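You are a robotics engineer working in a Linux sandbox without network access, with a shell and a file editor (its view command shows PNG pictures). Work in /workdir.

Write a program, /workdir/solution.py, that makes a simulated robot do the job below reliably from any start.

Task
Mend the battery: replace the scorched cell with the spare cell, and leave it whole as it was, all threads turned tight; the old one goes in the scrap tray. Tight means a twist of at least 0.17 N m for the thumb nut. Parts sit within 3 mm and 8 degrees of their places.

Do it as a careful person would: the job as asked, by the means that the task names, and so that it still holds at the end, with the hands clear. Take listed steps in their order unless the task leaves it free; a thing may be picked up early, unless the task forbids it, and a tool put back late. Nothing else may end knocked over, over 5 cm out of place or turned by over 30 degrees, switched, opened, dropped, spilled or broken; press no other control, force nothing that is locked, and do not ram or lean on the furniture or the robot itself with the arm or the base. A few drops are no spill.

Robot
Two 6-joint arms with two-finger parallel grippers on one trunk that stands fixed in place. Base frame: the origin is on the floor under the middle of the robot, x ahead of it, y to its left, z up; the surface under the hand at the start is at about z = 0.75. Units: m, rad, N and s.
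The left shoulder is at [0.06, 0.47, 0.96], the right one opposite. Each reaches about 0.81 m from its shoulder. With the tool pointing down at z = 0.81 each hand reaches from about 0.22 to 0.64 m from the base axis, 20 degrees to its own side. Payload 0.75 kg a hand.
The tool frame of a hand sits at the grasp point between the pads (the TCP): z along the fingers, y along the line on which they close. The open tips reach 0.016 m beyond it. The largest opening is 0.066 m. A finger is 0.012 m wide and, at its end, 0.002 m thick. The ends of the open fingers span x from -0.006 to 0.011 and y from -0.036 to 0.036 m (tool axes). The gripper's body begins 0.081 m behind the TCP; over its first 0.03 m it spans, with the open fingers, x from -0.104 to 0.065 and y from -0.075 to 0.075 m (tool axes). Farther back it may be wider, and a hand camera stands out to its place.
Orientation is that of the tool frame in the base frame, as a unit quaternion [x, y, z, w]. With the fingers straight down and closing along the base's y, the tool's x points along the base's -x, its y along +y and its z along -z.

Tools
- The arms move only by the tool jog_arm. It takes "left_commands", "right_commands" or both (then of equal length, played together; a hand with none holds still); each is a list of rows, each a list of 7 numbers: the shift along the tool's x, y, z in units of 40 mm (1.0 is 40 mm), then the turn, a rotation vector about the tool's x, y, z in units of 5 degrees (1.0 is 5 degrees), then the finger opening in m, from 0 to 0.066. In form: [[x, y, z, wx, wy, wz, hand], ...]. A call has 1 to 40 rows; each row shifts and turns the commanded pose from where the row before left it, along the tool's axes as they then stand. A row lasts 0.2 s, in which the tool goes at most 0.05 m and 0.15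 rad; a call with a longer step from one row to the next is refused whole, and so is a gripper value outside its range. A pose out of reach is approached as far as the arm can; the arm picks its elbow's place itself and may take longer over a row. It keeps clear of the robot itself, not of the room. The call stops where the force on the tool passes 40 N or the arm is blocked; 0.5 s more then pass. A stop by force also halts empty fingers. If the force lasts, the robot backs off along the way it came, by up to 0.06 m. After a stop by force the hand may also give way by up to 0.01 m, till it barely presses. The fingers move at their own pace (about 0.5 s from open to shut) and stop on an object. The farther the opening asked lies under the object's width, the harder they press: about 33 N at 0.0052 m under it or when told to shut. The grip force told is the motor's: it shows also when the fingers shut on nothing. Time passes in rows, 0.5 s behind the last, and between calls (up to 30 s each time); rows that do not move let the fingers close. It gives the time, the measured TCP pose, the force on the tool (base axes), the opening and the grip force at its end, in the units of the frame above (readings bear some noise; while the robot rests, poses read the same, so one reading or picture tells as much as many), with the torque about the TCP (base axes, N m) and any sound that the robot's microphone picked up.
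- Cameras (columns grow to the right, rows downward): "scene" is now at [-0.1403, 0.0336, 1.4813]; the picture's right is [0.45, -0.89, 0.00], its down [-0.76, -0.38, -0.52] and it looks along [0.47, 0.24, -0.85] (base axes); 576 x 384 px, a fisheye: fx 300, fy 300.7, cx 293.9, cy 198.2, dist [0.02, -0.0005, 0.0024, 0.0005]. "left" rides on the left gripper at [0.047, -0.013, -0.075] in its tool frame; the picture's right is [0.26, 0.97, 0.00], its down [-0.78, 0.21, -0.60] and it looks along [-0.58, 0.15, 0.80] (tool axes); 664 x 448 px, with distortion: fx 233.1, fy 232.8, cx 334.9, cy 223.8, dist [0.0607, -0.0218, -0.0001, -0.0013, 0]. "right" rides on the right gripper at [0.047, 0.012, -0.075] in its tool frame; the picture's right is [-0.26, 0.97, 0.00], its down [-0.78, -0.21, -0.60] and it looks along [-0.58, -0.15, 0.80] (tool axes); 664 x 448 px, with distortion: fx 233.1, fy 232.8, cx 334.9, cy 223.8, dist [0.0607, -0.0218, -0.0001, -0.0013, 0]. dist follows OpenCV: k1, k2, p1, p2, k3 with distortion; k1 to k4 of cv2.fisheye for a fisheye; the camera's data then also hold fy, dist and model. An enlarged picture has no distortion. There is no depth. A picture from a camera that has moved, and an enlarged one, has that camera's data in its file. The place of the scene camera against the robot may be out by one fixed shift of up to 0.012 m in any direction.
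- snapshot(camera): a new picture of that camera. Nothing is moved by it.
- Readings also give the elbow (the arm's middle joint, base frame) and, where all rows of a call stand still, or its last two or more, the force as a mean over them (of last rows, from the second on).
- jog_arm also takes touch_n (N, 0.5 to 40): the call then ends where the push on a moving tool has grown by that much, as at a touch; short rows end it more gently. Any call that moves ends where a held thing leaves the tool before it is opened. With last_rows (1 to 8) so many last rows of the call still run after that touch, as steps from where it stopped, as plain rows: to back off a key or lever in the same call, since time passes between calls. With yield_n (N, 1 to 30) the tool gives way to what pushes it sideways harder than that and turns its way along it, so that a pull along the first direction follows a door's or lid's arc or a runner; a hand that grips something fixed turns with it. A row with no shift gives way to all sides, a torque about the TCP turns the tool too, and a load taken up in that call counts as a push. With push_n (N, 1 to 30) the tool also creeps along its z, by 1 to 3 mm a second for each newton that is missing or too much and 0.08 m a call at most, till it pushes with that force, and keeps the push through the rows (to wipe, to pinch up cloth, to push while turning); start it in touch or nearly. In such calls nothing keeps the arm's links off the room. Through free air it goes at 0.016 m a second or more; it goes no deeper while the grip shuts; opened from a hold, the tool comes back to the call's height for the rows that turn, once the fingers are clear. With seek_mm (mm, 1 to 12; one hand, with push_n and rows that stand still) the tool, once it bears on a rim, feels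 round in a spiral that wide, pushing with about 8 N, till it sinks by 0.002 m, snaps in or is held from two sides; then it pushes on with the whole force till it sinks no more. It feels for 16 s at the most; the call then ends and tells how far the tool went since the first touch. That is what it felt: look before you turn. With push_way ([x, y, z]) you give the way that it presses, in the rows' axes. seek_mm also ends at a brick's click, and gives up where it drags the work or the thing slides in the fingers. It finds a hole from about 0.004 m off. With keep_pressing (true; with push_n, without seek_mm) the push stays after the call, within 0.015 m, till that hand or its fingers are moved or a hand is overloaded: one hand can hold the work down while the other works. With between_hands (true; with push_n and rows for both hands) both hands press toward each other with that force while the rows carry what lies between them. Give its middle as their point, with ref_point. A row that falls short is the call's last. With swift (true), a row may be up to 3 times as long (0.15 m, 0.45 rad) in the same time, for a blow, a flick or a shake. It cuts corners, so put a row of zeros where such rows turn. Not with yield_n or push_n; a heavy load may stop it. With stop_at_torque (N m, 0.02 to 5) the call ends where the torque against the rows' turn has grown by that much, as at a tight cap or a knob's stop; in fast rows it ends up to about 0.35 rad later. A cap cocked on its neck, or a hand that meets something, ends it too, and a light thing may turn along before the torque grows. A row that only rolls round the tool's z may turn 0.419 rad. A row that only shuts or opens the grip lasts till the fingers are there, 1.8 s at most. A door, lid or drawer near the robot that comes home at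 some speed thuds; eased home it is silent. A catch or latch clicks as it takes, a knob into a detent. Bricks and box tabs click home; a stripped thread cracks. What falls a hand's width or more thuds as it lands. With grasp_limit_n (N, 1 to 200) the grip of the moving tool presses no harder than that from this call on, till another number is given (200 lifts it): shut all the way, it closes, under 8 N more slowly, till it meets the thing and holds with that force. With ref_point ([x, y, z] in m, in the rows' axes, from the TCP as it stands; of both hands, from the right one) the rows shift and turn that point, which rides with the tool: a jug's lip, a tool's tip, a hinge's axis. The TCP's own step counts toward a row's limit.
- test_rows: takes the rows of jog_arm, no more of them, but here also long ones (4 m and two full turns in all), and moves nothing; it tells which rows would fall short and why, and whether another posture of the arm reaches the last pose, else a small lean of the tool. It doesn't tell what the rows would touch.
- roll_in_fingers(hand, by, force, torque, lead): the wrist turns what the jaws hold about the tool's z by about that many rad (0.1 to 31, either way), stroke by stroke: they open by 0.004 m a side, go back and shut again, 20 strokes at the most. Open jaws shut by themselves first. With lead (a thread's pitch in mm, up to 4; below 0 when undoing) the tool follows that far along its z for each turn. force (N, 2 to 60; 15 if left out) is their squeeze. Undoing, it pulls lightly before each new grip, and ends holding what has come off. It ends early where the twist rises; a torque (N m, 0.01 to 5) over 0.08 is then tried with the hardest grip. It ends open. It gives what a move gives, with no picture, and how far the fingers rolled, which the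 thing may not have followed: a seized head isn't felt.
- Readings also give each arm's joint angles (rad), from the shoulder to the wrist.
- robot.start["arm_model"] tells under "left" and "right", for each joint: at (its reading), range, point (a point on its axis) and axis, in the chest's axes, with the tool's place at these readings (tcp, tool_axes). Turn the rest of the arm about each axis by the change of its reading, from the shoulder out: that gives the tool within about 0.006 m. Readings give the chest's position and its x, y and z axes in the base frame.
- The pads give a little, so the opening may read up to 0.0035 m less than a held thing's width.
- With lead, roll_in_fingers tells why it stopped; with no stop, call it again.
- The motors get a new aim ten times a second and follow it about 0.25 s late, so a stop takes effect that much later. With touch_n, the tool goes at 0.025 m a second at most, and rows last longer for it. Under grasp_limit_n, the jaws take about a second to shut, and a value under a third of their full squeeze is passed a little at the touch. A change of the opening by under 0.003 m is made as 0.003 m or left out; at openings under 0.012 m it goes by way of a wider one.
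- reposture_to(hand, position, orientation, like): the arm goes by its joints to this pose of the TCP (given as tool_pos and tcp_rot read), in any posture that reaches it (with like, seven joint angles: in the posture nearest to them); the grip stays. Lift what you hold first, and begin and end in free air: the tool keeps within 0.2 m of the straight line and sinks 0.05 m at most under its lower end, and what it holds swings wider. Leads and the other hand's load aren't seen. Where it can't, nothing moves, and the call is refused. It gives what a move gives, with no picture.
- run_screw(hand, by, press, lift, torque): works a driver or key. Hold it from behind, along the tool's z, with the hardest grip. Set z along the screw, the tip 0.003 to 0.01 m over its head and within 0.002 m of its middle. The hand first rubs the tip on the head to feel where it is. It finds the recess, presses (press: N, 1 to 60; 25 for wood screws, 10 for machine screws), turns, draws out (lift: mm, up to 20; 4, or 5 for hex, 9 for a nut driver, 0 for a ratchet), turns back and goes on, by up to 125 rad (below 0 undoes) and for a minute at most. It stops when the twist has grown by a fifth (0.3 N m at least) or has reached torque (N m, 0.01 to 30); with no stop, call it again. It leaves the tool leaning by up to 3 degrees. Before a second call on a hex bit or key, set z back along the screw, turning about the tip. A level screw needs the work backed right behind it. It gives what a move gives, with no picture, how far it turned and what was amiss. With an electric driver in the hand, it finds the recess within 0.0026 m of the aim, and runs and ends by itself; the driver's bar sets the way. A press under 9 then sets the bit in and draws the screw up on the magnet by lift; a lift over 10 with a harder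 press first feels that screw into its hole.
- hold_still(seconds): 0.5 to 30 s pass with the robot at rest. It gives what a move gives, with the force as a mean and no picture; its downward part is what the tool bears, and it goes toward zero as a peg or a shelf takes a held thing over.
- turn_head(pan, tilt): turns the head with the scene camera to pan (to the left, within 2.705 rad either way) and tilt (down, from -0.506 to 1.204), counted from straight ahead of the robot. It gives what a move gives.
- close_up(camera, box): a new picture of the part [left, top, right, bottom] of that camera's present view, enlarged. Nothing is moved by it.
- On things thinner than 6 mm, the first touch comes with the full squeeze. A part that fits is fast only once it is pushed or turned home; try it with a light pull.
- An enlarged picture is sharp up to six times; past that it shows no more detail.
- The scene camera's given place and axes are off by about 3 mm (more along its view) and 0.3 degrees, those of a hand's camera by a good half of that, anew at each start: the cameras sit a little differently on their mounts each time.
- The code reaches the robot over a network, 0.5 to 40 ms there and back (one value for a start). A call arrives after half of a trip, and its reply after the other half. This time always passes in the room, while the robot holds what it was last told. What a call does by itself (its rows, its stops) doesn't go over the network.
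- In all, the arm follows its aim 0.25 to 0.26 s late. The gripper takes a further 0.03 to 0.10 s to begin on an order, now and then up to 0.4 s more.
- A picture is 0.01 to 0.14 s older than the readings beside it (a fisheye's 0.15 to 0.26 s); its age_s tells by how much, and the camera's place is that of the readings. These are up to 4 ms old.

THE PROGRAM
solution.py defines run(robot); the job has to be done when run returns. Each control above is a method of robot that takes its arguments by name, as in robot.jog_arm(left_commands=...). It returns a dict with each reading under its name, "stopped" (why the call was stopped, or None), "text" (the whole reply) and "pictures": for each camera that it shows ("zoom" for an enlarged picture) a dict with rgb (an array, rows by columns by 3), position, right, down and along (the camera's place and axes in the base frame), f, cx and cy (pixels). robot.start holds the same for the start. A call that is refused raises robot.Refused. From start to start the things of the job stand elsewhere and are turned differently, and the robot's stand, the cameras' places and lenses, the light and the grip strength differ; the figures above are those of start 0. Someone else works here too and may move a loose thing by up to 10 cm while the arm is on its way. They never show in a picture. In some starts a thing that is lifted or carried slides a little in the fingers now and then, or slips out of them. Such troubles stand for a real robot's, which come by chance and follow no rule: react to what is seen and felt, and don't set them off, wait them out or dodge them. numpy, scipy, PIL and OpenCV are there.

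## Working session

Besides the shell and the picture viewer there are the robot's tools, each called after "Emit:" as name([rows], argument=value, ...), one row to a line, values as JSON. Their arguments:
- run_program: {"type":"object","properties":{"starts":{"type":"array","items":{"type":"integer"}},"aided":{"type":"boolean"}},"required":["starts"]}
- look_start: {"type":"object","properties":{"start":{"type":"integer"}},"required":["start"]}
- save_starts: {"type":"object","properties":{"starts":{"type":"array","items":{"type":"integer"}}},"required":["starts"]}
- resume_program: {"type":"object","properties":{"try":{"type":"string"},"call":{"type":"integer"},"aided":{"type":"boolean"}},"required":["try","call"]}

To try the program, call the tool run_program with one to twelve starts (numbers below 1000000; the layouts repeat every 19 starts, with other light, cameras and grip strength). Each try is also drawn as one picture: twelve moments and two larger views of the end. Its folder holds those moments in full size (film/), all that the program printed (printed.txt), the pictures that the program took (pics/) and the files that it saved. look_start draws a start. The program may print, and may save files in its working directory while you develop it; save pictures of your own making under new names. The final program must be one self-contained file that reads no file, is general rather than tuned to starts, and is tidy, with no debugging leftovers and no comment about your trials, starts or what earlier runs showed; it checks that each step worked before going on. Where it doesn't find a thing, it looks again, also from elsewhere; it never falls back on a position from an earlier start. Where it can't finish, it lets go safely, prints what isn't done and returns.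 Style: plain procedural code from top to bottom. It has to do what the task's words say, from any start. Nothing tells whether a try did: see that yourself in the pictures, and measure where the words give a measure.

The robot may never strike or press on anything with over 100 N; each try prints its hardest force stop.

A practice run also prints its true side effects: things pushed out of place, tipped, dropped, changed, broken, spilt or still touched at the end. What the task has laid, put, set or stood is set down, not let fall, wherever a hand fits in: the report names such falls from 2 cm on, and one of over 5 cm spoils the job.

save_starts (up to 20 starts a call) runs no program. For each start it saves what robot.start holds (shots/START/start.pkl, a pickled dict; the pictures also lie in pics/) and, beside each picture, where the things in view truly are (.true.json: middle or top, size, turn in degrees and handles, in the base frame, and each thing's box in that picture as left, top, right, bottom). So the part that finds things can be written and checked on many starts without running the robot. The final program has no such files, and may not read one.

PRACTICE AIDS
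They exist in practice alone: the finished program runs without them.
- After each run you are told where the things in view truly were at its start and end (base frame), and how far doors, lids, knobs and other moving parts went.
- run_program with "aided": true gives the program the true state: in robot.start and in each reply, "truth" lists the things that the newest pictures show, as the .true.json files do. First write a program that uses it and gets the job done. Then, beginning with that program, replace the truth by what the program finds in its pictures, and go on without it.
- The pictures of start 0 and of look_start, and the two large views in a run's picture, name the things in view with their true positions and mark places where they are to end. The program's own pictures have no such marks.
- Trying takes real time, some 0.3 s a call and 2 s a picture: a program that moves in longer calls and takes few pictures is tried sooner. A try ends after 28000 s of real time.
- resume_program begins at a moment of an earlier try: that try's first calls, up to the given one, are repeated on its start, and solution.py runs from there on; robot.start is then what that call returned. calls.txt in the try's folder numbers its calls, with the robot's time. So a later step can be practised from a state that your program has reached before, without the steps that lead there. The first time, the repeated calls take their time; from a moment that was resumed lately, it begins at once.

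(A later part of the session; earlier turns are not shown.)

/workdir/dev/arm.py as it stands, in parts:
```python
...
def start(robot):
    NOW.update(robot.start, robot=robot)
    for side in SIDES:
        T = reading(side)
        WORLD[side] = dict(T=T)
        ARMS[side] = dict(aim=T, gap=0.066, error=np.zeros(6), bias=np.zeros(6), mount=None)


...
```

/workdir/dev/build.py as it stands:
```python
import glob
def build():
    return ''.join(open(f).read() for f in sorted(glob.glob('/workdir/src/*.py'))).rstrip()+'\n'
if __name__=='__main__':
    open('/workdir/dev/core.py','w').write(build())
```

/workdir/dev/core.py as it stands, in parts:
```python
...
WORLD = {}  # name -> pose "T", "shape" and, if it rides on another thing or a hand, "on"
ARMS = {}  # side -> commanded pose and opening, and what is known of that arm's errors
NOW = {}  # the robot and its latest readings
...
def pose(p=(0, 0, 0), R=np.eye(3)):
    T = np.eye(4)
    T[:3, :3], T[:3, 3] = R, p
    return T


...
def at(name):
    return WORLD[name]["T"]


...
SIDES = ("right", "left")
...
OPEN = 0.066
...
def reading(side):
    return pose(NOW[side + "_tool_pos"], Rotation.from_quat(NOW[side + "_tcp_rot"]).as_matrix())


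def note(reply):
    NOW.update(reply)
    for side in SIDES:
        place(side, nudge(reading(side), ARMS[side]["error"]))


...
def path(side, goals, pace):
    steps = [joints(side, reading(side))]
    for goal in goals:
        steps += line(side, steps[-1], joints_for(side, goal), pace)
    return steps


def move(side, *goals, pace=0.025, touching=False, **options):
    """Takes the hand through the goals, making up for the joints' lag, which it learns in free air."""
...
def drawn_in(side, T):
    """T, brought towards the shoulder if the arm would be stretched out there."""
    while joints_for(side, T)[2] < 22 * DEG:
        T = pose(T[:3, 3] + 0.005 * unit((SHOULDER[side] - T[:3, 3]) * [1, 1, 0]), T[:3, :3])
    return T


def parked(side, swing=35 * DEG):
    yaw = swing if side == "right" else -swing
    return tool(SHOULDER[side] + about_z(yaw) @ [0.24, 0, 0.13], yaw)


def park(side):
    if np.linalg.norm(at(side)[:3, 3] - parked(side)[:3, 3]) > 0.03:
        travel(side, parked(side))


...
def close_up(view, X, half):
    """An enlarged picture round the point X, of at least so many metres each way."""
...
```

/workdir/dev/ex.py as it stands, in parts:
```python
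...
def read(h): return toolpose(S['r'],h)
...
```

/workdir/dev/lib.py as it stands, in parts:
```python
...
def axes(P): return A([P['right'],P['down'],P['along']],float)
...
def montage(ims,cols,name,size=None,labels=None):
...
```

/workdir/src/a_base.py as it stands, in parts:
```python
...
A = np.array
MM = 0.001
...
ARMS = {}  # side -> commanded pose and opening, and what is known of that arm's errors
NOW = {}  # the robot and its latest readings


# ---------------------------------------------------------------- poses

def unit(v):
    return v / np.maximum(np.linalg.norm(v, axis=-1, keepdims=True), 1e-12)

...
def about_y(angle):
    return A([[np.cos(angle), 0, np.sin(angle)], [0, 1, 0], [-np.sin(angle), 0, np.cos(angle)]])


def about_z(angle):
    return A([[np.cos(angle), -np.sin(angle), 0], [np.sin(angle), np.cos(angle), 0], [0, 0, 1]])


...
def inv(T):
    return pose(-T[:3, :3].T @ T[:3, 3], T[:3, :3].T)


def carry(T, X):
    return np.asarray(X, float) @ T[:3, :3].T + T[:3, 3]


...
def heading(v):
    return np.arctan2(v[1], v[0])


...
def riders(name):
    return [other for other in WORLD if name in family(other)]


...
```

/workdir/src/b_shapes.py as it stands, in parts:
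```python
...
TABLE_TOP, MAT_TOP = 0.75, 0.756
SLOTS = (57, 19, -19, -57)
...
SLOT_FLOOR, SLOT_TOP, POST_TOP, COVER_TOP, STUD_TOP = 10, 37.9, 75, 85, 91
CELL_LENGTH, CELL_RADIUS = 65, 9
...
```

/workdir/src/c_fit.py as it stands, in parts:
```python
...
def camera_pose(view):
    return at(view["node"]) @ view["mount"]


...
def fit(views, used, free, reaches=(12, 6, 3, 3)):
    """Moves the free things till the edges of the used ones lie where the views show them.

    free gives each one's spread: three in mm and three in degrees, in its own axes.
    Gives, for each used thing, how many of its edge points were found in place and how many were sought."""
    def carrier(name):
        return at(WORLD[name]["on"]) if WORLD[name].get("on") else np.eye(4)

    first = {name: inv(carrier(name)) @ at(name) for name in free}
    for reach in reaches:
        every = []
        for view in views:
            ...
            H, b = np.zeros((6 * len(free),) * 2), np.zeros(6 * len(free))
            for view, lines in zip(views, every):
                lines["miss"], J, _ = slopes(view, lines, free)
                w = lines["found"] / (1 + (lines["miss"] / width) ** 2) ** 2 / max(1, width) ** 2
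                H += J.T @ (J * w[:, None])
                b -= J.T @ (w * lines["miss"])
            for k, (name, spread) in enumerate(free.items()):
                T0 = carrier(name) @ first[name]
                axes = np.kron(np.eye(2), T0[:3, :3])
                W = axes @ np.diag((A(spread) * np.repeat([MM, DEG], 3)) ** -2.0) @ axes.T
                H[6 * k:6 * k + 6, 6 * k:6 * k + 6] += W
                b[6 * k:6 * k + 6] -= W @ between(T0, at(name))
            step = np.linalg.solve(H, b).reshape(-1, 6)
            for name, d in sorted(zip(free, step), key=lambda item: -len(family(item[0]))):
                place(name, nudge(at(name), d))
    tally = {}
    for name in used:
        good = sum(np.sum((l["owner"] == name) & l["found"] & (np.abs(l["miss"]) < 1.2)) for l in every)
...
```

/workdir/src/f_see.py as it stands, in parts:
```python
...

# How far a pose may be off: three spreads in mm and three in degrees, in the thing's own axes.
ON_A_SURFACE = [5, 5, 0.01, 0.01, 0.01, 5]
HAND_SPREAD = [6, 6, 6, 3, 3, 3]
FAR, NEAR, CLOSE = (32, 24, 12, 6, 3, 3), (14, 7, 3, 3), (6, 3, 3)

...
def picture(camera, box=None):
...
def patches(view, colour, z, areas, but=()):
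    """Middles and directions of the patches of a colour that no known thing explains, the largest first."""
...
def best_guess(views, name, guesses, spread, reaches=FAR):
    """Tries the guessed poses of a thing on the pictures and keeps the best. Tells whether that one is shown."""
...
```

View /workdir/start0/pics/000_scene.png

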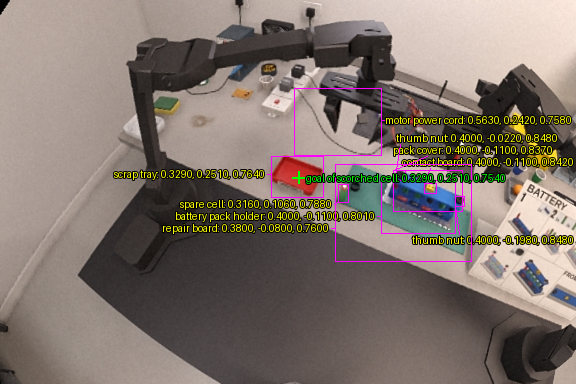

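```bash
cd /workdir; python3 - <<'E'
import pickle,json,glob,numpy as np
for k in range(19):
    s=pickle.load(open(f'shots/{k}/start.pkl','rb'))
    print(k,s['left_tool_pos'],s['right_tool_pos'],s['head pan, tilt'],np.round(s['pictures']['scene']['position'],2))
print([k for k in s])
print(glob.glob('shots/0/*')+glob.glob('shots/0/pics/*'))
print(open(glob.glob('shots/0/pics/*scene*.true.json')[0]).read()[:2500])
E
ls runs/009_start1 runs/009_start1/pics | head -40; cat dev/t1.py | head -60
```

```text
0 [0.2713, 0.1023, 1.0651] [0.2663, -0.1149, 1.0881] [0.468, 1.019] [-0.14  0.03  1.48]
1 [0.3275, 0.135, 1.0114] [0.2629, -0.1223, 1.0793] [-0.033, 1.201] [-0.15 -0.    1.47]
2 [0.312, 0.1673, 1.1096] [0.3351, -0.114, 0.9847] [-0.112, 1.075] [-0.14 -0.01  1.48]
3 [0.329, 0.1307, 0.9844] [0.3168, -0.159, 1.0841] [0.607, 1.04] [-0.15  0.04  1.48]
4 [0.3136, 0.166, 1.0901] [0.3376, -0.1059, 0.9849] [-0.072, 0.927] [-0.13 -0.01  1.49]
5 [0.3876, 0.1579, 0.9841] [0.3418, -0.0918, 1.0149] [-0.161, 0.492] [-0.11 -0.02  1.53]
6 [0.3532, 0.0248, 1.0038] [0.3834, -0.3646, 1.0744] [-0.419, 1.201] [-0.15 -0.02  1.47]
7 [0.4216, 0.298, 1.021] [0.3459, -0.0745, 0.9841] [0.096, 0.689] [-0.11  0.01  1.51]
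8 [0.306, 0.1797, 1.0797] [0.3491, -0.0584, 1.0054] [0.623, 0.553] [-0.13  0.06  1.52]
9 [0.3186, 0.1541, 1.0488] [0.3252, -0.1404, 1.058] [0.195, 1.201] [-0.15  0.01  1.47]
10 [0.3259, 0.1402, 1.0544] [0.2601, -0.129, 1.0838] [0.531, 0.833] [-0.13  0.04  1.5 ]
11 [0.287, 0.0417, 1.0479] [0.2849, -0.2106, 1.1151] [-0.197, 0.489] [-0.11 -0.02  1.53]
12 [0.2725, 0.1002, 1.066] [0.3797, -0.174, 0.9855] [0.138, 0.805] [-0.12  0.01  1.5 ]
13 [0.3534, 0.0094, 0.983] [0.3166, -0.2736, 1.0713] [0.094, 1.18] [-0.15  0.01  1.47]
14 [0.3421, 0.0916, 0.9849] [0.3598, -0.2137, 1.062] [-0.531, 1.201] [-0.16 -0.03  1.47]
15 [0.3512, 0.0442, 0.9831] [0.3412, -0.2419, 1.083] [0.255, 0.976] [-0.13  0.02  1.48]
16 [0.3449, 0.0789, 1.0189] [0.3098, -0.1719, 1.1016] [0.445, 0.939] [-0.13  0.03  1.49]
17 [0.3373, 0.108, 1.0174] [0.314, -0.7285, 0.9939] [0.155, 0.672] [-0.11  0.01  1.51]
18 [0.3289, 0.1302, 1.0126] [0.2685, -0.1093, 1.0804] [-0.017, 1.201] [-0.15 -0.    1.47]
['stopped', 'text', 'time', 'left_tool_pos', 'left_tcp_rot', 'left_contact_force', 'left_wrist_torque', 'left_finger_gap', 'left_grip_force', 'left_joint angles', 'left_elbow', 'right_tool_pos', 'right_tcp_rot', 'right_contact_force', 'right_wrist_torque', 'right_finger_gap', 'right_grip_force', 'right_joint angles', 'right_elbow', 'chest position', 'chest axes', 'head pan, tilt', 'pictures', 'arm_model']
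['shots/0/start.pkl', 'shots/0/pics', 'shots/0/pics/000_scene.png', 'shots/0/pics/000_left.json', 'shots/0/pics/000_left.png', 'shots/0/pics/000_scene.json', 'shots/0/pics/000_scene.true.json', 'shots/0/pics/000_right.true.json', 'shots/0/pics/000_right.png', 'shots/0/pics/000_left.true.json', 'shots/0/pics/000_right.json']
{"time_s": 0.0, "things": [{"name": "lithium cell", "centre": [0.4, -0.053, 0.798], "size": [0.018, 0.018, 0.065], "yaw": -90.0, "tilt": 0, "foot_top_z": [0.766, 0.831]}, {"name": "lithium cell", "centre": [0.4, -0.091, 0.798], "size": [0.018, 0.018, 0.065], "yaw": -90.0, "tilt": 180, "foot_top_z": [0.766, 0.831]}, {"name": "spare cell", "centre": [0.316, 0.106, 0.788], "size": [0.018, 0.018, 0.065], "yaw": -173.0, "tilt": 0, "foot_top_z": [0.756, 0.821], "box": [338, 184, 348, 202]}, {"name": "lithium cell", "centre": [0.4, -0.167, 0.798], "size": [0.018, 0.018, 0.065], "yaw": -90.0, "tilt": 180, "foot_top_z": [0.766, 0.831]}, {"name": "contact board", "centre": [0.4, -0.11, 0.842], "size": [0.196, 0.03, 0.022], "yaw": -90.0, "tilt": 0, "foot_top_z": [0.831, 0.853], "box": [424, 183, 436, 193]}, {"name": "pack cover", "centre": [0.4, -0.11, 0.837], "size": [0.202, 0.044, 0.008], "yaw": -90.0, "tilt": 0, "foot_top_z": [0.833, 0.841], "box": [393, 170, 462, 211]}, {"name": "thumb nut", "centre": [0.4, -0.022, 0.848], "size": [0.025, 0.025, 0.013], "yaw": -90.0, "tilt": 0, "foot_top_z": [0.841, 0.854], "box": [396, 170, 405, 180]}, {"name": "thumb nut", "centre": [0.4, -0.198, 0.848], "size": [0.025, 0.025, 0.013], "yaw": -90.0, "tilt": 0, "foot_top_z": [0.841, 0.854], "box": [455, 196, 464, 206]}, {"name": "scorched cell", "centre": [0.4, -0.129, 0.798], "size": [0.018, 0.018, 0.065], "yaw": -90.0, "tilt": 0, "foot_top_z": [0.766, 0.831]}, {"name": "scrap",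 "top": [0.329, 0.251, 0.754], "size": [0.124, 0.084], "yaw": -89.0}, {"name": "battery pack holder", "centre": [0.4, -0.11, 0.801], "size": [0.22, 0.084, 0.091], "yaw": -90.0, "tilt": 0, "foot_top_z": [0.756, 0.847], "box": [381, 180, 455, 233]}, {"name": "scrap tray", "centre": [0.329, 0.251, 0.764], "size": [0.13, 0.09, 0.028], "yaw": -89.0, "tilt": 0, "foot_top_z": [0.75, 0.778], "box": [271, 156, 323, 197]}, {"name": "repair board", "centre": [0.38, -0.08, 0.76], "size": [0.4, 0.15, 0.02], "yaw": -90.0, "tilt": 0, "foot_top_z": [0.75, 0.77], "box": [335, 164, 471, 261]}, {"name": "barrel power plug", "centre": [0.57, 0.047, 0.761], "size": [0.01, 0.01, 0.042], "yaw": -124.0, "tilt": 88, "foot_top_z": [0.755, 0.767]}, {"name": "motor power cord", "centre": [0.563, 0.242, 0.758], "corners": [[0.647, 0.418, 0.803], [0.647, 0.418, 0.803], [0.511, 0.093, 0.752], [0.551, 0.06, 0.762]], "top_z": 0.803, "box": [294, 88, 381, 155]}]}
runs/009_start1:
calls.txt
film
film.png
log.pkl
out.txt
ov_000.jpg
ov_001.jpg
ov_004.jpg
ov_005.jpg
ov_006.jpg
ov_007.jpg
ov_008.jpg
ov_009.jpg
ov_010.jpg
ov_011.jpg
ov_012.jpg
pics
printed.txt
solution.py
state.pkl

runs/009_start1/pics:
134_zoom.json
134_zoom.png
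144_right.json
144_right.png
145_zoom.json
145_zoom.png
150_zoom.json
150_zoom.png
160_zoom.json
160_zoom.png
164_right.json
164_right.png
166_right.json
166_right.png
182_right.json
182_right.png
198_right.json
import sys; sys.path.insert(0,'/workdir/dev')
import lib, pickle
from vis import *
np.set_printoptions(precision=2,suppress=True,linewidth=200)
def mkview(P,node,Tnode,gain=1):
    v=dict(P); C=pose(P['position'],Rotation.from_matrix(lib.axes(P).T).as_matrix())
    v.update(node=node,mount=inv(Tnode)@C,rgb=P['rgb'].astype(np.float32)*np.float32(gain))
    return v
def balance(rgb):
    f=rgb.reshape(-1,3)[::7].astype(float)+1; mx=f.max(1); mn=f.min(1)
    m=(mn>0.72*mx)&(mx>110)&(mx<245)
    w=np.median(f[m]/f[m].mean(1,keepdims=True),0)
    return A([1.03,1,0.97])/w
def overlay(nodes,view,scale=1):
    im=cv2.resize(np.clip(view['rgb'],0,255).astype(np.uint8),None,fx=scale,fy=scale,interpolation=cv2.INTER_CUBIC)
    l=view['lines']; u=l['u']+l['miss'][:,None]*l['n']
    for p,f,m in zip(u,l['found'],l['miss']):
        c=(0,255,0) if f and abs(m)<1.2 else (255,160,0) if f else (255,0,255)
        cv2.circle(im,tuple(np.round(((p+0.5)*scale-0.5)*16).astype(int).tolist()),12,c,-1,cv2.LINE_AA,4)
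    return im
def finger_mask(view,gap):
    m=np.ones(view['rgb'].shape[:2],np.uint8)
    parts=[[(-4,0,18),(12,0,18),(-4,3,18),(12,3,18),(-14,0,-35),(-14,26,-25),(24,0,-25),(24,26,-22),(-20,0,-62),(-20,26,-62)],
           [(x,y,z) for y in (0,27) for x,z in ((20,-22),(27,-31),(31,-42),(29,-52),(22,-62),(-20,-62))]]
    for s in (-1,1):
        for p in parts:
            X=A(p)*MM; X[:,1]=s*(X[:,1]+gap/2-0.001)
            X=np.concatenate([X*(1-w)+X[j]*w for j in range(len(X)) for w in (0,0.5)])
            C=carry(inv(view['mount']),X); C=C[C[:,2]>0.005]
            u=np.clip(pixels(view,C),-20000,20000)
            cv2.fillConvexPoly(m,cv2.convexHull(u.astype(np.int32)),0)
    return m
SL=[57,19,-19,-57]
def shapes(plate=5,bx=18,by=100,bz=36,br=3,post=6,ring=(-10,165),cr=4):
    mat=[prism('teal',75,200,-6,0,2,edges='tbs'),disc('black',14,0,14,*ring,edges='ts'),disc('hole',10,14,14.05,*ring,edges='')]
    holder=[prism('any',42,110,0,plate,edges='tbs'),prism('blue',bx,by,plate,bz,br,edges='ts'),disc('red',post,bz,75,y=88,edges='bs'),disc('black',post,bz,75,y=-88,edges='bs')]
    holder+=[prism('red' if i%2==0 else 'black',0.05,15,14,28,x=-bx-0.05,y=y) for i,y in enumerate(SL)]
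    holder+=[disc('green' if i!=2 else 'hole',9,bz,75,y=y,edges='s') for i,y in enumerate(SL)]
    cover=[prism('blue',22,101,77,85,cr),prism('hole',10,14,85,85.05,edges='')]
    board=[prism('hole',15,98,75,77,edges=''),prism('yellow',8,12,77,97),disc('black',2.6,97,97.05,y=5.5,edges='t'),disc('black',2.6,97,97.05,y=-5.5,edges='t'),prism('red',7.5,1,97,97.05,y=10.5,edges='t'),prism('black',7.5,1,97,97.05,y=-10.5,edges='t')]
    nut=[disc('black',6.5,0,5),disc('black',12.3,5,13)]
    return mat,holder,cover,board,nut
def world(x,y,**kw):
    mat,holder,cover,board,nut=shapes(**kw)
    T=pose([x,y,0.756])
    return dict(mat=dict(T=pose([x-0.02,y+0.03,0.756]),shape=mat),holder=dict(T=T,shape=holder),cover=dict(T=T,shape=cover,on='holder'),board=dict(T=T,shape=board,on='holder'),
        nut0=dict(T=T@pose([0,0.088,0.085]),shape=nut,on='holder'),nut1=dict(T=T@pose([0,-0.088,0.085]),shape=nut,on='holder'))
def toolpose(st,h): return pose(st[h+'_tool_pos'],Rotation.from_quat(st[h+'_tcp_rot']).as_matrix())
if __name__=='__main__':
    import time
    L=pickle.load(open('/workdir/runs/006_start1/log.pkl','rb'))
    ims=[]
    for l in L:
        if l['tag']!='wide': continue
        nodes=world(0.35,-0.06); T=toolpose(l['state'],'right'); nodes['right']=dict(T=T)
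        v=mkview(l['pic'],'right',T,balance(l['pic']['rgb'])); v['free']=finger_mask(v,0.066)
        t0=time.time()
        t=fit(nodes,[v],['mat','holder','cover','board','nut0','nut1'],{'right':[10,10,10,5,5,5]},(32,24,12,6,3,3))
        print(T[:3,3],between(T,nodes['right']['T'])/np.repeat([MM,DEG],3),t,round(time.time()-t0,2))
        im=overlay(nodes,v); im[v['free']==0]//=2; im[v['free']==0]+=60
```

```bash
cd /workdir; cat > src/g_survey.py <<'E'
# ---------------------------------------------------------------- finding the things

def begin(robot):
    """Takes both hands up and aside, out of the scene camera's way."""
    NOW.update(robot.start, robot=robot)
    for side in SIDES:
        WORLD[side] = dict(T=reading(side))
        ARMS[side] = dict(aim=reading(side), gap=OPEN, error=np.zeros(6), bias=np.zeros(6), mount=None)
    for side in SIDES:
        high = pose([*at(side)[:2, 3], parked(side)[2, 3]], at(side)[:3, :3])
        move(side, drawn_in(side, high), parked(side))


E
python3 dev/build.py
cat > solution.py <<'E'
import sys, os, pickle; sys.path.insert(0,'/workdir/dev')
from core import *
def run(robot):
    begin(robot)
    note(robot.turn_head(pan=0.0,tilt=0.95))
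    L={}
    L['scene']=robot.snapshot(camera='scene')['pictures']['scene']
    L['zoomR']=robot.close_up(camera='scene',box=[230,80,450,300])['pictures']['zoom']
    L['zoomL']=robot.close_up(camera='scene',box=[110,80,330,300])['pictures']['zoom']
    for s in SIDES: L[s]=robot.snapshot(camera=s)['pictures'][s]
    L['now']={k:v for k,v in NOW.items() if k not in('robot','pictures')}
    pickle.dump(L,open('survey.pkl','wb'))
E
```

```text
(no output)
```

Emit:
run_program(starts=[0,9,13,17])

```text
start 0: the program ran to its end; ended at 7 s after 8 calls; force stops 0; side effects: none; picture: runs/013_start0/film.png
truly, at the start (base frame, m): lithium cell middle [0.4, -0.053, 0.798], turned -90.0 degrees; lithium cell middle [0.4, -0.091, 0.798], turned -90.0 degrees; spare cell middle [0.316, 0.106, 0.788], turned -173.0 degrees; lithium cell middle [0.4, -0.167, 0.798], turned -90.0 degrees; contact board middle [0.4, -0.11, 0.842], turned -90.0 degrees; pack cover middle [0.4, -0.11, 0.837], turned -90.0 degrees; thumb nut middle [0.4, -0.022, 0.848], turned -90.0 degrees; thumb nut middle [0.4, -0.198, 0.848], turned -90.0 degrees; scorched cell middle [0.4, -0.129, 0.798], turned -90.0 degrees; scrap top [0.329, 0.251, 0.754], turned -89.0 degrees; battery pack holder middle [0.4, -0.11, 0.801], turned -90.0 degrees; scrap tray middle [0.329, 0.251, 0.764], turned -89.0 degrees; repair board middle [0.38, -0.08, 0.76], turned -90.0 degrees; barrel power plug middle [0.57, 0.047, 0.761], turned -124.0 degrees; motor power cord middle [0.563, 0.242, 0.758]
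truly, at the end (base frame, m): lithium cell middle [0.4, -0.053, 0.798], turned -90.0 degrees; lithium cell middle [0.4, -0.091, 0.798], turned -90.0 degrees; spare cell middle [0.316, 0.106, 0.788], turned -173.0 degrees; lithium cell middle [0.4, -0.167, 0.798], turned -90.0 degrees; contact board middle [0.4, -0.11, 0.842], turned -90.0 degrees; pack cover middle [0.4, -0.11, 0.837], turned -90.0 degrees; thumb nut middle [0.4, -0.022, 0.848], turned -90.0 degrees; thumb nut middle [0.4, -0.198, 0.848], turned -90.0 degrees; scorched cell middle [0.4, -0.129, 0.798], turned -90.0 degrees; scrap top [0.329, 0.251, 0.754], turned -89.0 degrees; battery pack leaflet middle [0.345, -0.516, 0.883], turned -92.0 degrees; scrap tray middle [0.329, 0.251, 0.764], turned -89.0 degrees; battery pack holder middle [0.4, -0.11, 0.801], turned -90.0 degrees; repair board middle [0.38, -0.08, 0.76], turned -90.0 degrees

start 9: the program ran to its end; ended at 7 s after 8 calls; force stops 0; side effects: none; picture: runs/013_start9/film.png
truly, at the start (base frame, m): spare cell middle [0.265, 0.065, 0.759], turned 91.0 degrees; contact board middle [0.4, -0.06, 0.842], turned -90.0 degrees; pack cover middle [0.4, -0.06, 0.837], turned -90.0 degrees; thumb nut middle [0.4, 0.028, 0.848], turned -90.0 degrees; thumb nut middle [0.4, -0.148, 0.848], turned -90.0 degrees; scrap top [0.366, 0.267, 0.754], turned -91.0 degrees; battery pack holder middle [0.4, -0.06, 0.801], turned -90.0 degrees; scrap tray middle [0.366, 0.267, 0.764], turned -91.0 degrees; repair board middle [0.38, -0.03, 0.76], turned -90.0 degrees; barrel power plug middle [0.57, 0.097, 0.761], turned -124.0 degrees; table tennis ball middle [0.637, -0.13, 0.816], turned -90.0 degrees; motor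 power cord middle [0.563, 0.292, 0.758]; barrel power jack middle [0.596, 0.079, 0.76], turned -124.0 degrees; small plastic cup middle [0.637, -0.13, 0.774], turned -90.0 degrees; battery pack leaflet middle [0.376, -0.497, 0.883], turned -94.0 degrees; taped wire joint middle [0.591, 0.046, 0.755], turned -104.0 degrees
truly, at the end (base frame, m): lithium cell middle [0.4, -0.003, 0.798], turned -90.0 degrees; lithium cell middle [0.4, -0.041, 0.798], turned -90.0 degrees; spare cell middle [0.265, 0.065, 0.759], turned 91.0 degrees; lithium cell middle [0.4, -0.117, 0.798], turned -90.0 degrees; contact board middle [0.4, -0.06, 0.842], turned -90.0 degrees; pack cover middle [0.4, -0.06, 0.837], turned -90.0 degrees; thumb nut middle [0.4, 0.028, 0.848], turned -90.0 degrees; thumb nut middle [0.4, -0.148, 0.848], turned -90.0 degrees; scorched cell middle [0.4, -0.079, 0.798], turned -90.0 degrees; scrap top [0.366, 0.267, 0.754], turned -91.0 degrees; battery pack leaflet middle [0.376, -0.497, 0.883], turned -94.0 degrees; scrap tray middle [0.366, 0.267, 0.764], turned -91.0 degrees; battery pack holder middle [0.4, -0.06, 0.801], turned -90.0 degrees

start 13: the program ran to its end; ended at 8 s after 8 calls; force stops 0; side effects: none; picture: runs/013_start13/film.png
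truly, at the start (base frame, m): spare cell middle [0.432, -0.04, 0.788], turned -29.0 degrees; contact board middle [0.4, -0.21, 0.842], turned -90.0 degrees; pack cover middle [0.4, -0.21, 0.837], turned -90.0 degrees; thumb nut middle [0.4, -0.122, 0.848], turned -90.0 degrees; thumb nut middle [0.4, -0.298, 0.848], turned -90.0 degrees; scrap top [0.398, 0.142, 0.754], turned -85.0 degrees; scrap tray middle [0.398, 0.142, 0.764], turned -85.0 degrees; repair board middle [0.38, -0.18, 0.76], turned -90.0 degrees; battery pack holder middle [0.4, -0.21, 0.801], turned -90.0 degrees; barrel power plug middle [0.57, -0.053, 0.761], turned -124.0 degrees; motor power cord middle [0.563, 0.142, 0.758]; barrel power jack middle [0.596, -0.071, 0.76], turned -124.0 degrees; taped wire joint middle [0.591, -0.104, 0.755], turned -104.0 degrees; red spare wire middle [0.63, -0.066, 0.759]; orange extension wire middle [0.634, -0.067, 0.76]; brown extension wire middle [0.635, -0.069, 0.76]
truly, at the end (base frame, m): lithium cell middle [0.4, -0.153, 0.798], turned -90.0 degrees; lithium cell middle [0.4, -0.191, 0.798], turned -90.0 degrees; spare cell middle [0.432, -0.04, 0.788], turned -29.0 degrees; lithium cell middle [0.4, -0.267, 0.798], turned -90.0 degrees; contact board middle [0.4, -0.21, 0.842], turned -90.0 degrees; pack cover middle [0.4, -0.21, 0.837], turned -90.0 degrees; thumb nut middle [0.4, -0.122, 0.848], turned -90.0 degrees; thumb nut middle [0.4, -0.298, 0.848], turned -90.0 degrees; scorched cell middle [0.4, -0.229, 0.798], turned -90.0 degrees; scrap top [0.398, 0.142, 0.754], turned -85.0 degrees; battery pack holder middle [0.4, -0.21, 0.801], turned -90.0 degrees; repair board middle [0.38, -0.18, 0.76], turned -90.0 degrees; battery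 pack leaflet middle [0.384, -0.613, 0.883], turned -93.0 degrees; scrap tray middle [0.398, 0.142, 0.764], turned -85.0 degrees; bench power switch middle [0.575, 0.35, 0.781], turned to 10.0 degrees (shut -10.0, open 10.0)
truly, parts that move: bench power switch turns from -10 (shut) to 10 (open) degrees: 10 at the start, 10 to 10 on the way, 10 at the end

start 17: the program ran to its end; ended at 10 s after 8 calls; force stops 0; side effects: none; picture: runs/013_start17/film.png
truly, at the start (base frame, m): spare cell middle [0.39, 0.052, 0.782], turned -13.0 degrees; contact board middle [0.5, -0.11, 0.842], turned -90.0 degrees; pack cover middle [0.5, -0.11, 0.837], turned -90.0 degrees; thumb nut middle [0.5, -0.022, 0.848], turned -90.0 degrees; thumb nut middle [0.5, -0.198, 0.848], turned -90.0 degrees; scrap top [0.476, 0.214, 0.754], turned -79.0 degrees; battery pack leaflet middle [0.484, -0.579, 0.883], turned -91.0 degrees; scrap tray middle [0.476, 0.214, 0.764], turned -79.0 degrees; cleaning cloth middle [0.45, -0.918, 0.753], its own corners [[0.342, -0.827, 0.756], [0.357, -1.025, 0.754], [0.556, -1.009, 0.753], [0.541, -0.81, 0.753]], 100% lying open; repair board middle [0.48, -0.08, 0.76], turned -90.0 degrees; battery pack holder middle [0.5, -0.11, 0.801], turned -90.0 degrees; barrel power plug middle [0.67, 0.047, 0.761], turned -124.0 degrees; motor power cord middle [0.663, 0.242, 0.758]
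truly, at the end (base frame, m): lithium cell middle [0.5, -0.053, 0.798], turned -90.0 degrees; lithium cell middle [0.5, -0.091, 0.798], turned -90.0 degrees; spare cell middle [0.39, 0.052, 0.782], turned -13.0 degrees; lithium cell middle [0.5, -0.167, 0.798], turned -90.0 degrees; contact board middle [0.5, -0.11, 0.842], turned -90.0 degrees; pack cover middle [0.5, -0.11, 0.837], turned -90.0 degrees; thumb nut middle [0.5, -0.022, 0.848], turned -90.0 degrees; thumb nut middle [0.5, -0.198, 0.848], turned -90.0 degrees; scorched cell middle [0.5, -0.129, 0.798], turned -90.0 degrees; scrap top [0.476, 0.214, 0.754], turned -79.0 degrees; battery pack leaflet middle [0.484, -0.579, 0.883], turned -91.0 degrees; scrap tray middle [0.476, 0.214, 0.764], turned -79.0 degrees
```

```bash
cd /workdir; python3 - <<'E'
import sys; sys.path.insert(0,'dev')
import lib,pickle
ims=[]
for k in (0,9,13,17):
    L=pickle.load(open(f'runs/013_start{k}/survey.pkl','rb'))
    ims+=[L['scene']['rgb'],L['zoomL']['rgb'],L['zoomR']['rgb']]
    print(L['zoomL']['rgb'].shape, L['scene']['position'])
lib.montage(ims,3,'pics/m.png',size=(576,384))
E
```

```text
(576, 576, 3) [-0.1274  0.      1.4865]
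(576, 576, 3) [-0.1273  0.      1.4865]
(576, 576, 3) [-0.1274 -0.      1.4866]
(576, 576, 3) [-0.1274 -0.      1.4865]
```

View /workdir/pics/m.png

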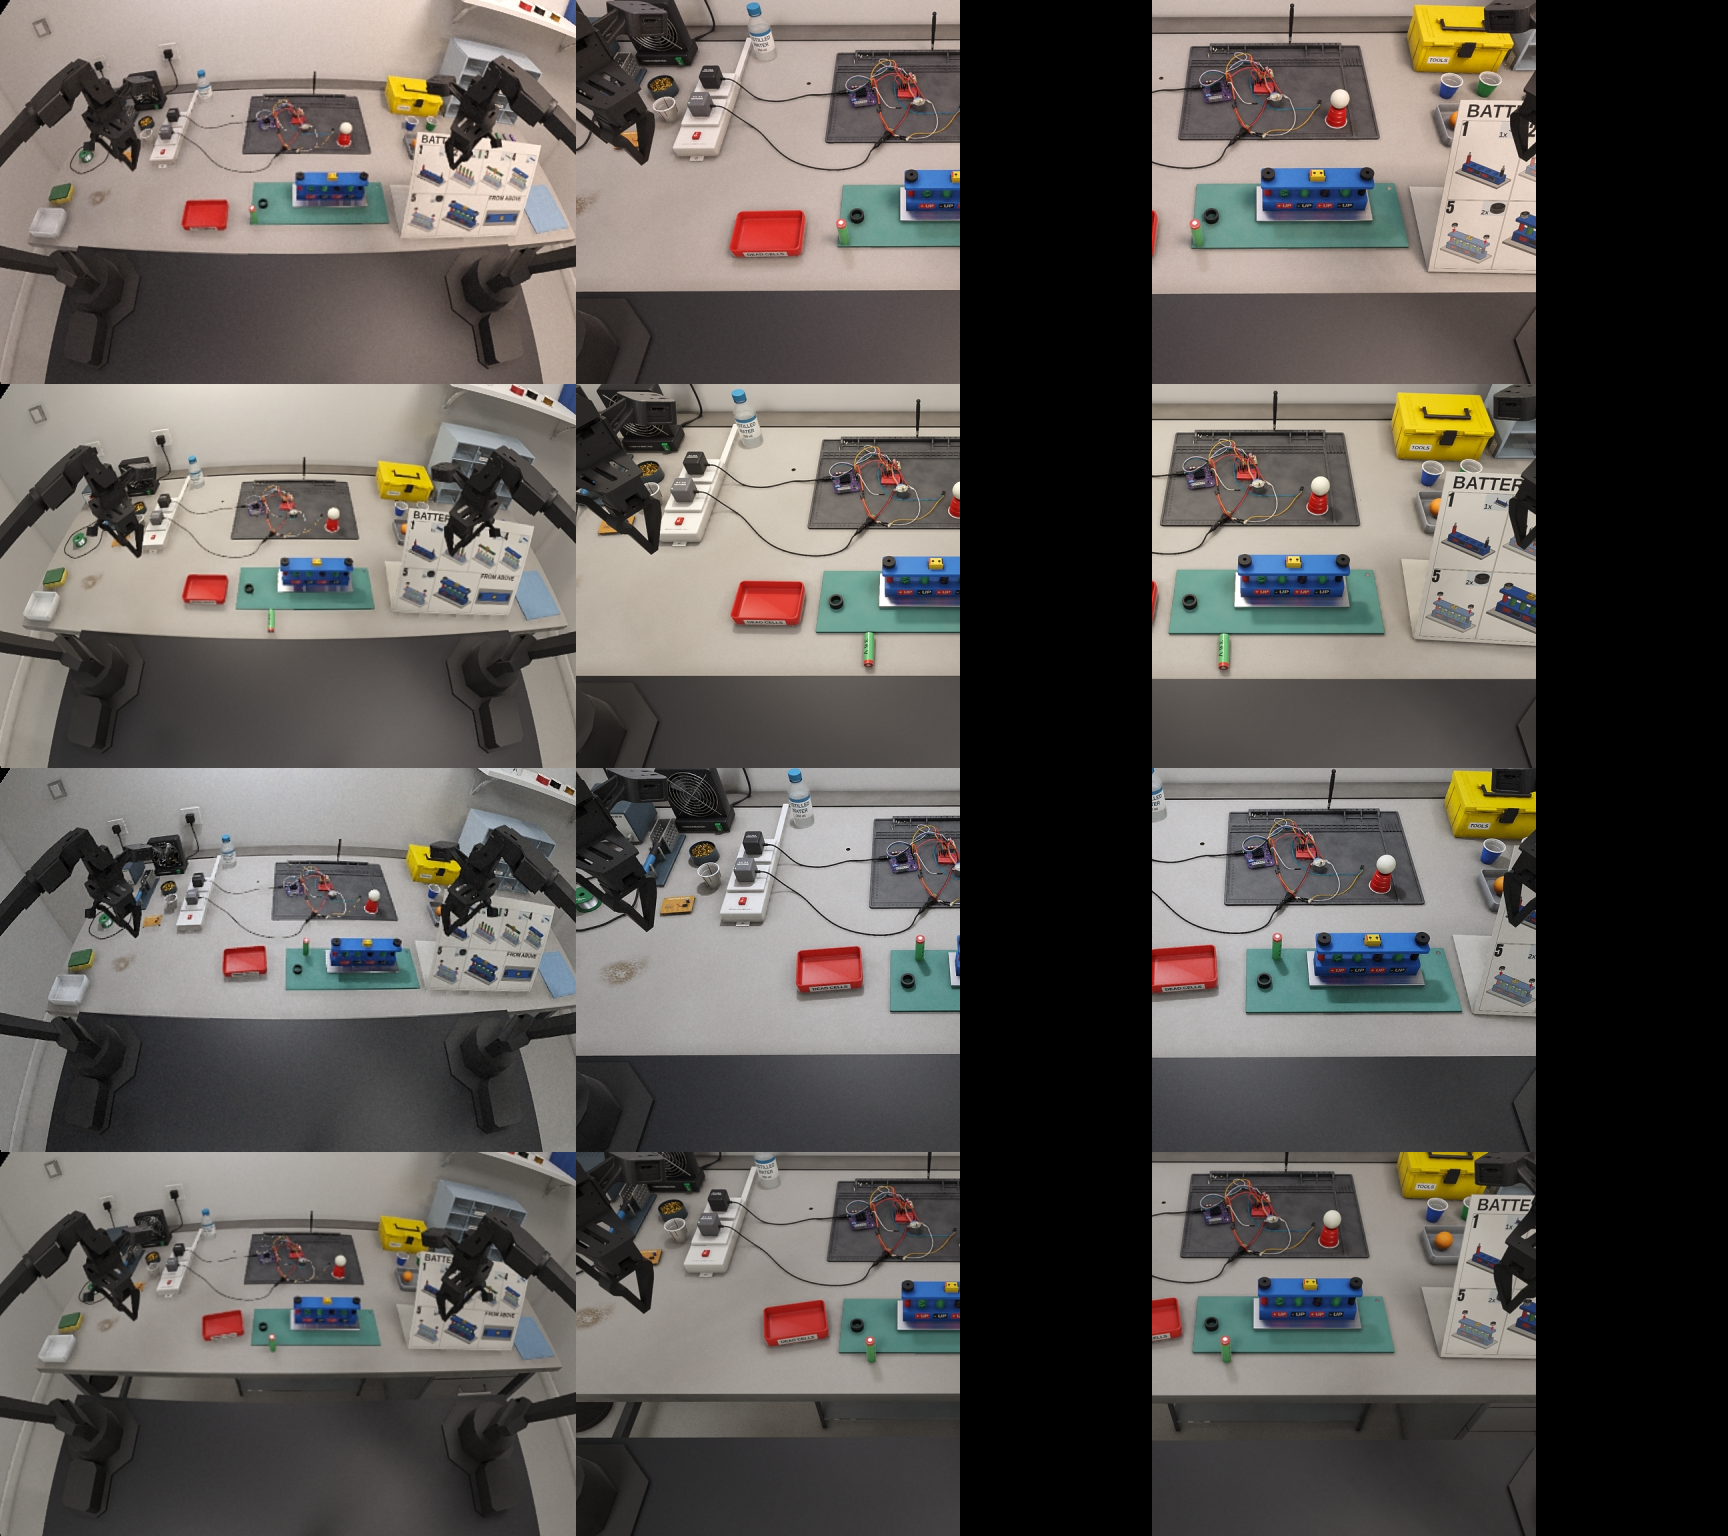

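```bash
cd /workdir; python3 - <<'E'
import pickle,json,glob,numpy as np
for k in range(19):
    T={}
    for f in glob.glob(f'shots/{k}/pics/*.true.json'):
        for t in json.load(open(f))['things']: T[t['name']]=t
    h=T['battery pack holder']['centre']; l=T.get('battery pack leaflet'); s=T.get('spare cell')
    print(k,h[:2],l and (np.round(np.subtract(l['centre'],h)[:2],3),l['size'],l['yaw'],l['tilt'],l['foot_top_z']), s and (np.round(np.subtract(s['centre'],h)[:2],3),s['yaw'],s['tilt']))
s=pickle.load(open('shots/0/start.pkl','rb'))
for j in s['arm_model']['right']['joints'] if 'joints' in s['arm_model']['right'] else s['arm_model']['right']: print(j)
E
python3 - <<'E'
import sys; sys.path.insert(0,'/workdir/dev')
import lib,pickle
ims=[]
for k in (9,13):
    L=pickle.load(open(f'/workdir/runs/013_start{k}/survey.pkl','rb'))
    ims+=[L['left']['rgb'],L['right']['rgb']]
lib.montage(ims,2,'/workdir/pics/m.png')
E
```

```text
0 [0.4, -0.11] None (array([-0.084,  0.216]), -173.0, 0)
1 [0.35, -0.06] None (array([-0.08 ,  0.002]), -102.0, 0)
2 [0.45, -0.06] (array([-0.021, -0.407]), [0.42, 0.193, 0.265], -96.0, 0, [0.75, 1.015]) (array([0.002, 0.173]), 120.0, 0)
3 [0.4, -0.06] None (array([-0.071, -0.001]), -70.0, 0)
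4 [0.35, -0.06] None (array([-0.043,  0.14 ]), -179.0, 0)
5 [0.45, -0.06] None (array([0.012, 0.175]), -81.0, 0)
6 [0.35, -0.16] (array([-0.038, -0.424]), [0.42, 0.193, 0.265], -83.0, 0, [0.75, 1.015]) (array([ 0.069, -0.136]), -159.0, 0)
7 [0.45, -0.01] None (array([0.099, 0.2  ]), -93.0, 86)
8 [0.4, -0.01] None (array([-0.083,  0.089]), 47.0, 0)
9 [0.4, -0.06] (array([-0.024, -0.437]), [0.42, 0.193, 0.265], -94.0, 0, [0.75, 1.015]) (array([-0.135,  0.125]), 91.0, 90)
10 [0.45, -0.11] None (array([0.014, 0.264]), 180.0, 90)
11 [0.45, -0.16] None (array([-0.067, -0.046]), 141.0, 0)
12 [0.35, -0.11] None (array([0.098, 0.192]), -96.0, 87)
13 [0.4, -0.21] None (array([0.032, 0.17 ]), -29.0, 0)
14 [0.4, -0.16] None (array([-0.034,  0.148]), 66.0, 0)
15 [0.35, -0.16] None (array([0.101, 0.137]), -91.0, 90)
16 [0.45, -0.16] None (array([0.011, 0.205]), -17.0, 0)
17 [0.5, -0.11] (array([-0.016, -0.469]), [0.42, 0.193, 0.265], -91.0, 0, [0.75, 1.015]) (array([-0.11 ,  0.162]), -13.0, 0)
18 [0.45, -0.11] None (array([-0.061,  0.145]), 174.0, 0)
at
range
point
axis
slides
tcp
tool_axes
```

View /workdir/pics/m.png

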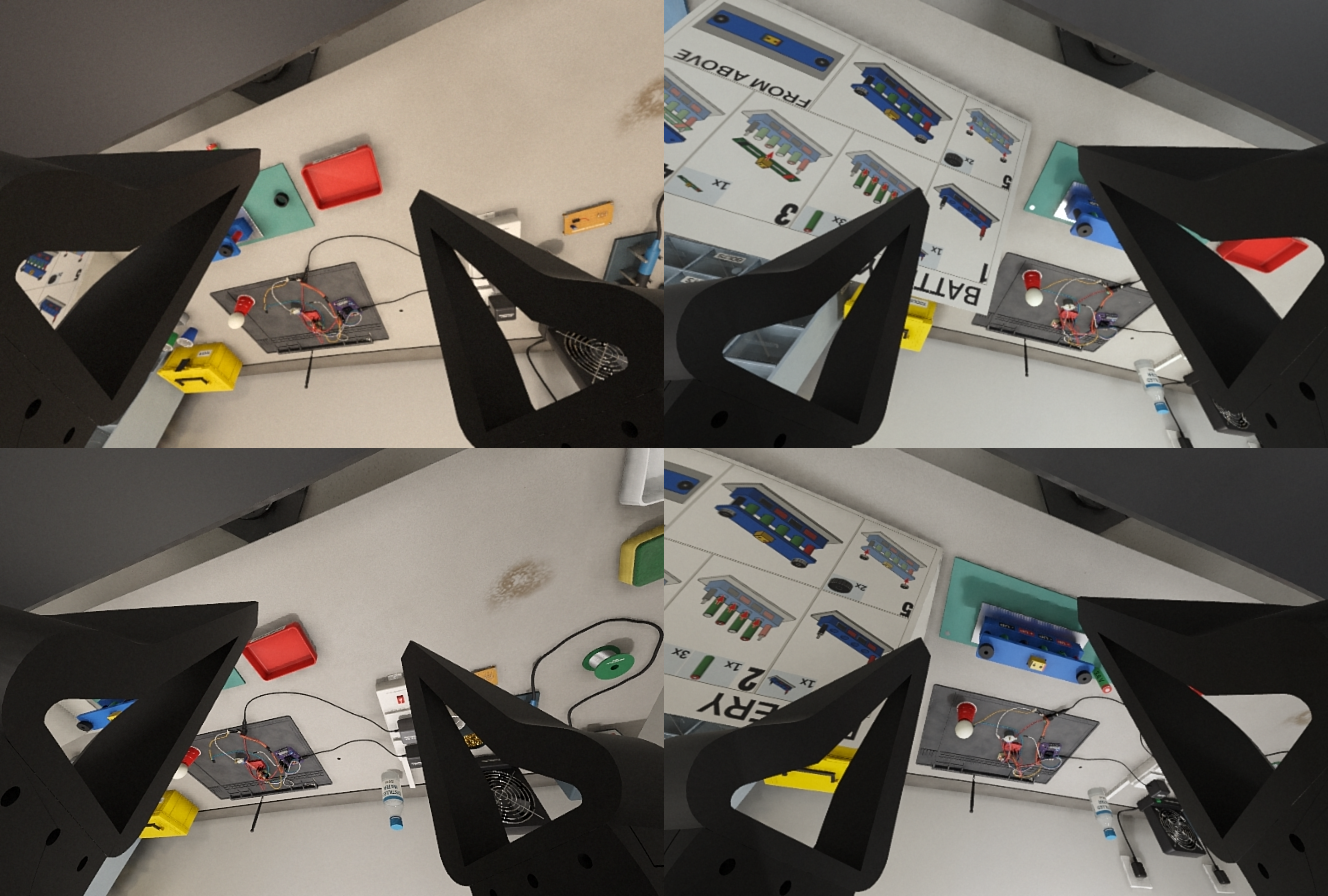

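```bash
cd /workdir; python3 - <<'E'
import re
p='src/c_fit.py'; s=open(p).read()
s=s.replace('''three in mm and three in degrees, in its own axes.''','''three in mm and three in degrees, in the axes of what carries it.''')
s=s.replace('''                axes = np.kron(np.eye(2), T0[:3, :3])
''','''                axes = np.kron(np.eye(2), carrier(name)[:3, :3])
''')
open(p,'w').write(s)
p='src/f_see.py'; s=open(p).read()
s=s.replace('''# How far a pose may be off: three spreads in mm and three in degrees, in the thing's own axes.
ON_A_SURFACE = [5, 5, 0.01, 0.01, 0.01, 5]
HAND_SPREAD = [6, 6, 6, 3, 3, 3]
''','''# How far a pose may be off: three spreads in mm and three in degrees.
ON_A_SURFACE = [5, 5, 0.01, 0.01, 0.01, 5]
ON_A_STUD = [0.1, 0.1, 1, 0.1, 0.1, 0.1]
IN_HAND = [2, 0.3, 2, 1.5, 4, 1.5]
HAND_SPREAD = [6, 6, 6, 3, 3, 3]
''')
open(p,'w').write(s)
p='src/a_base.py'; s=open(p).read()
s=s.replace('''NOW = {}  # the robot and its latest readings

''','''NOW = {}  # the robot and its latest readings


class Mishap(Exception):
    """A step did not go as planned, so the things have to be looked at anew."""

''')
open(p,'w').write(s)
p='src/b_shapes.py'; s=open(p).read()
s+='''\
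'''
open(p,'w').write(s)
E
cat > src/g_survey.py <<'E'
# ---------------------------------------------------------------- finding the things

# The colour by which each kind of thing is sought, the height at which it shows, and its area there (mm2).
SIGNS = {"mat": ("teal", MAT_TOP, (15000, 80000)), "holder": ("blue", 0.81, (2500, 30000)),
         "tray": ("red", 0.77, (5000, 20000)), "lid": ("blue", 0.765, (3000, 14000)),
         "nut": ("black", 0.765, (200, 1100)), "cell": (None, 0.762, (150, 2500))}


def surface(p):
    """The height of what a thing at p rests on."""
    for name in ("tray", "mat"):
        if name in WORLD:
            floor = WORLD[name]["shape"][0]
            if np.all(np.abs(carry(inv(at(name)), p)[:2]) < floor["half"][:2]):
                return at(name)[2, 3] + floor["z"][1]
    return TABLE_TOP


def resting(p, direction=0.0, height=0.0, lean=0.0):
    return pose([p[0], p[1], surface([*p[:2], 0]) + height * MM], about_z(direction) @ about_y(lean))


def standing(p, lean=0.0):
    return resting(p, 0, CELL_LENGTH / 2, lean)


def lying(p, direction):
    return resting(p, direction, CELL_RADIUS, np.pi / 2)


def guesses(name, view, middle, direction):
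    """The poses in which a thing might make a patch with this middle and direction."""
    kind = WORLD[name]["kind"]
    both = (direction, direction + np.pi)
    across = heading(np.sign(np.sin(direction)) * A([np.sin(direction), -np.cos(direction)]))
    if kind == "cell":
        eye = camera_pose(view)[:3, 3]
        foot = middle + (eye - middle) * 0.022 / (eye - middle)[2]
        return [standing(foot), standing(foot, np.pi)] + [lying(middle, way) for way in both]
    if kind == "mat":
        return [pose(middle, about_z(way + np.pi / 2)) for way in both]
    if kind == "tray":
        return [pose([*middle[:2], TABLE_TOP], about_z(direction))]
    return [resting(middle, across + flip) for flip in ((0, np.pi) if kind == "lid" else (0,))]


def search(view, name):
    """Tries the patches in a picture that might be the thing. Tells whether one is."""
    colour, height, areas = SIGNS[WORLD[name]["kind"]]
    found = patches(view, colour or WORLD[name]["shape"][0]["colour"], height, areas, but=riders(name))
    for middle, direction in found[:6]:
        views = [view if areas[1] > 5000 else close_up(view, middle, 0.08)]
        if best_guess(views, name, guesses(name, view, middle, direction), ON_A_SURFACE):
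            return True
    return False


def overview():
    for side in SIDES:
        park(side)
    view = picture("scene")
    return close_up(view, carry(at("mat"), [0, 0.09, 0]), 0.36) if "mat" in WORLD else view


def add(name, kind, shape, T=pose([0, 0, -1]), on=None):
    WORLD[name] = dict(kind=kind, shape=shape, T=at(on) @ T if on else T, on=on)


def in_pack(y, z, lean=0.0):
    return pose(A([0, y, z]) * MM, about_y(lean))


def in_slot(k):
    """A cell in a slot, from the red post on; plus and minus point up by turns, as the labels say."""
    return in_pack(SLOTS[k], SLOT_FLOOR + CELL_LENGTH / 2, np.pi * (k % 2))


def begin(robot):
    """Takes both hands up and aside, out of the scene camera's way."""
    NOW.update(robot.start, robot=robot)
    for side in SIDES:
        WORLD[side] = dict(T=reading(side))
        ARMS[side] = dict(aim=reading(side), gap=OPEN, error=np.zeros(6), bias=np.zeros(6), mount=None)
    for side in SIDES:
        high = pose([*at(side)[:2, 3], parked(side)[2, 3]], at(side)[:3, :3])
        move(side, drawn_in(side, high), parked(side))
    note(robot.turn_head(pan=0.0, tilt=0.95))


E
python3 dev/build.py; grep -n "def close_up" -A9 dev/core.py
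```

```text
692:def close_up(view, X, half):
693-    """An enlarged picture round the point X, of at least so many metres each way."""
694-    height, width = view["rgb"].shape[:2]
695-    ways = camera_pose(view)[:3, :2].T * half
696-    size = np.abs(project(view, X + ways) - project(view, X - ways)).max() / 2
697-    size = np.clip(size, 24, height / 2 - 1) * A([1 if view["node"] == "scene" else width / height, 1])
698-    middle = np.clip(project(view, X), size, [width, height] - size)
699-    return picture(view["node"], [*(middle - size), *(middle + size)])
700-
701-
```

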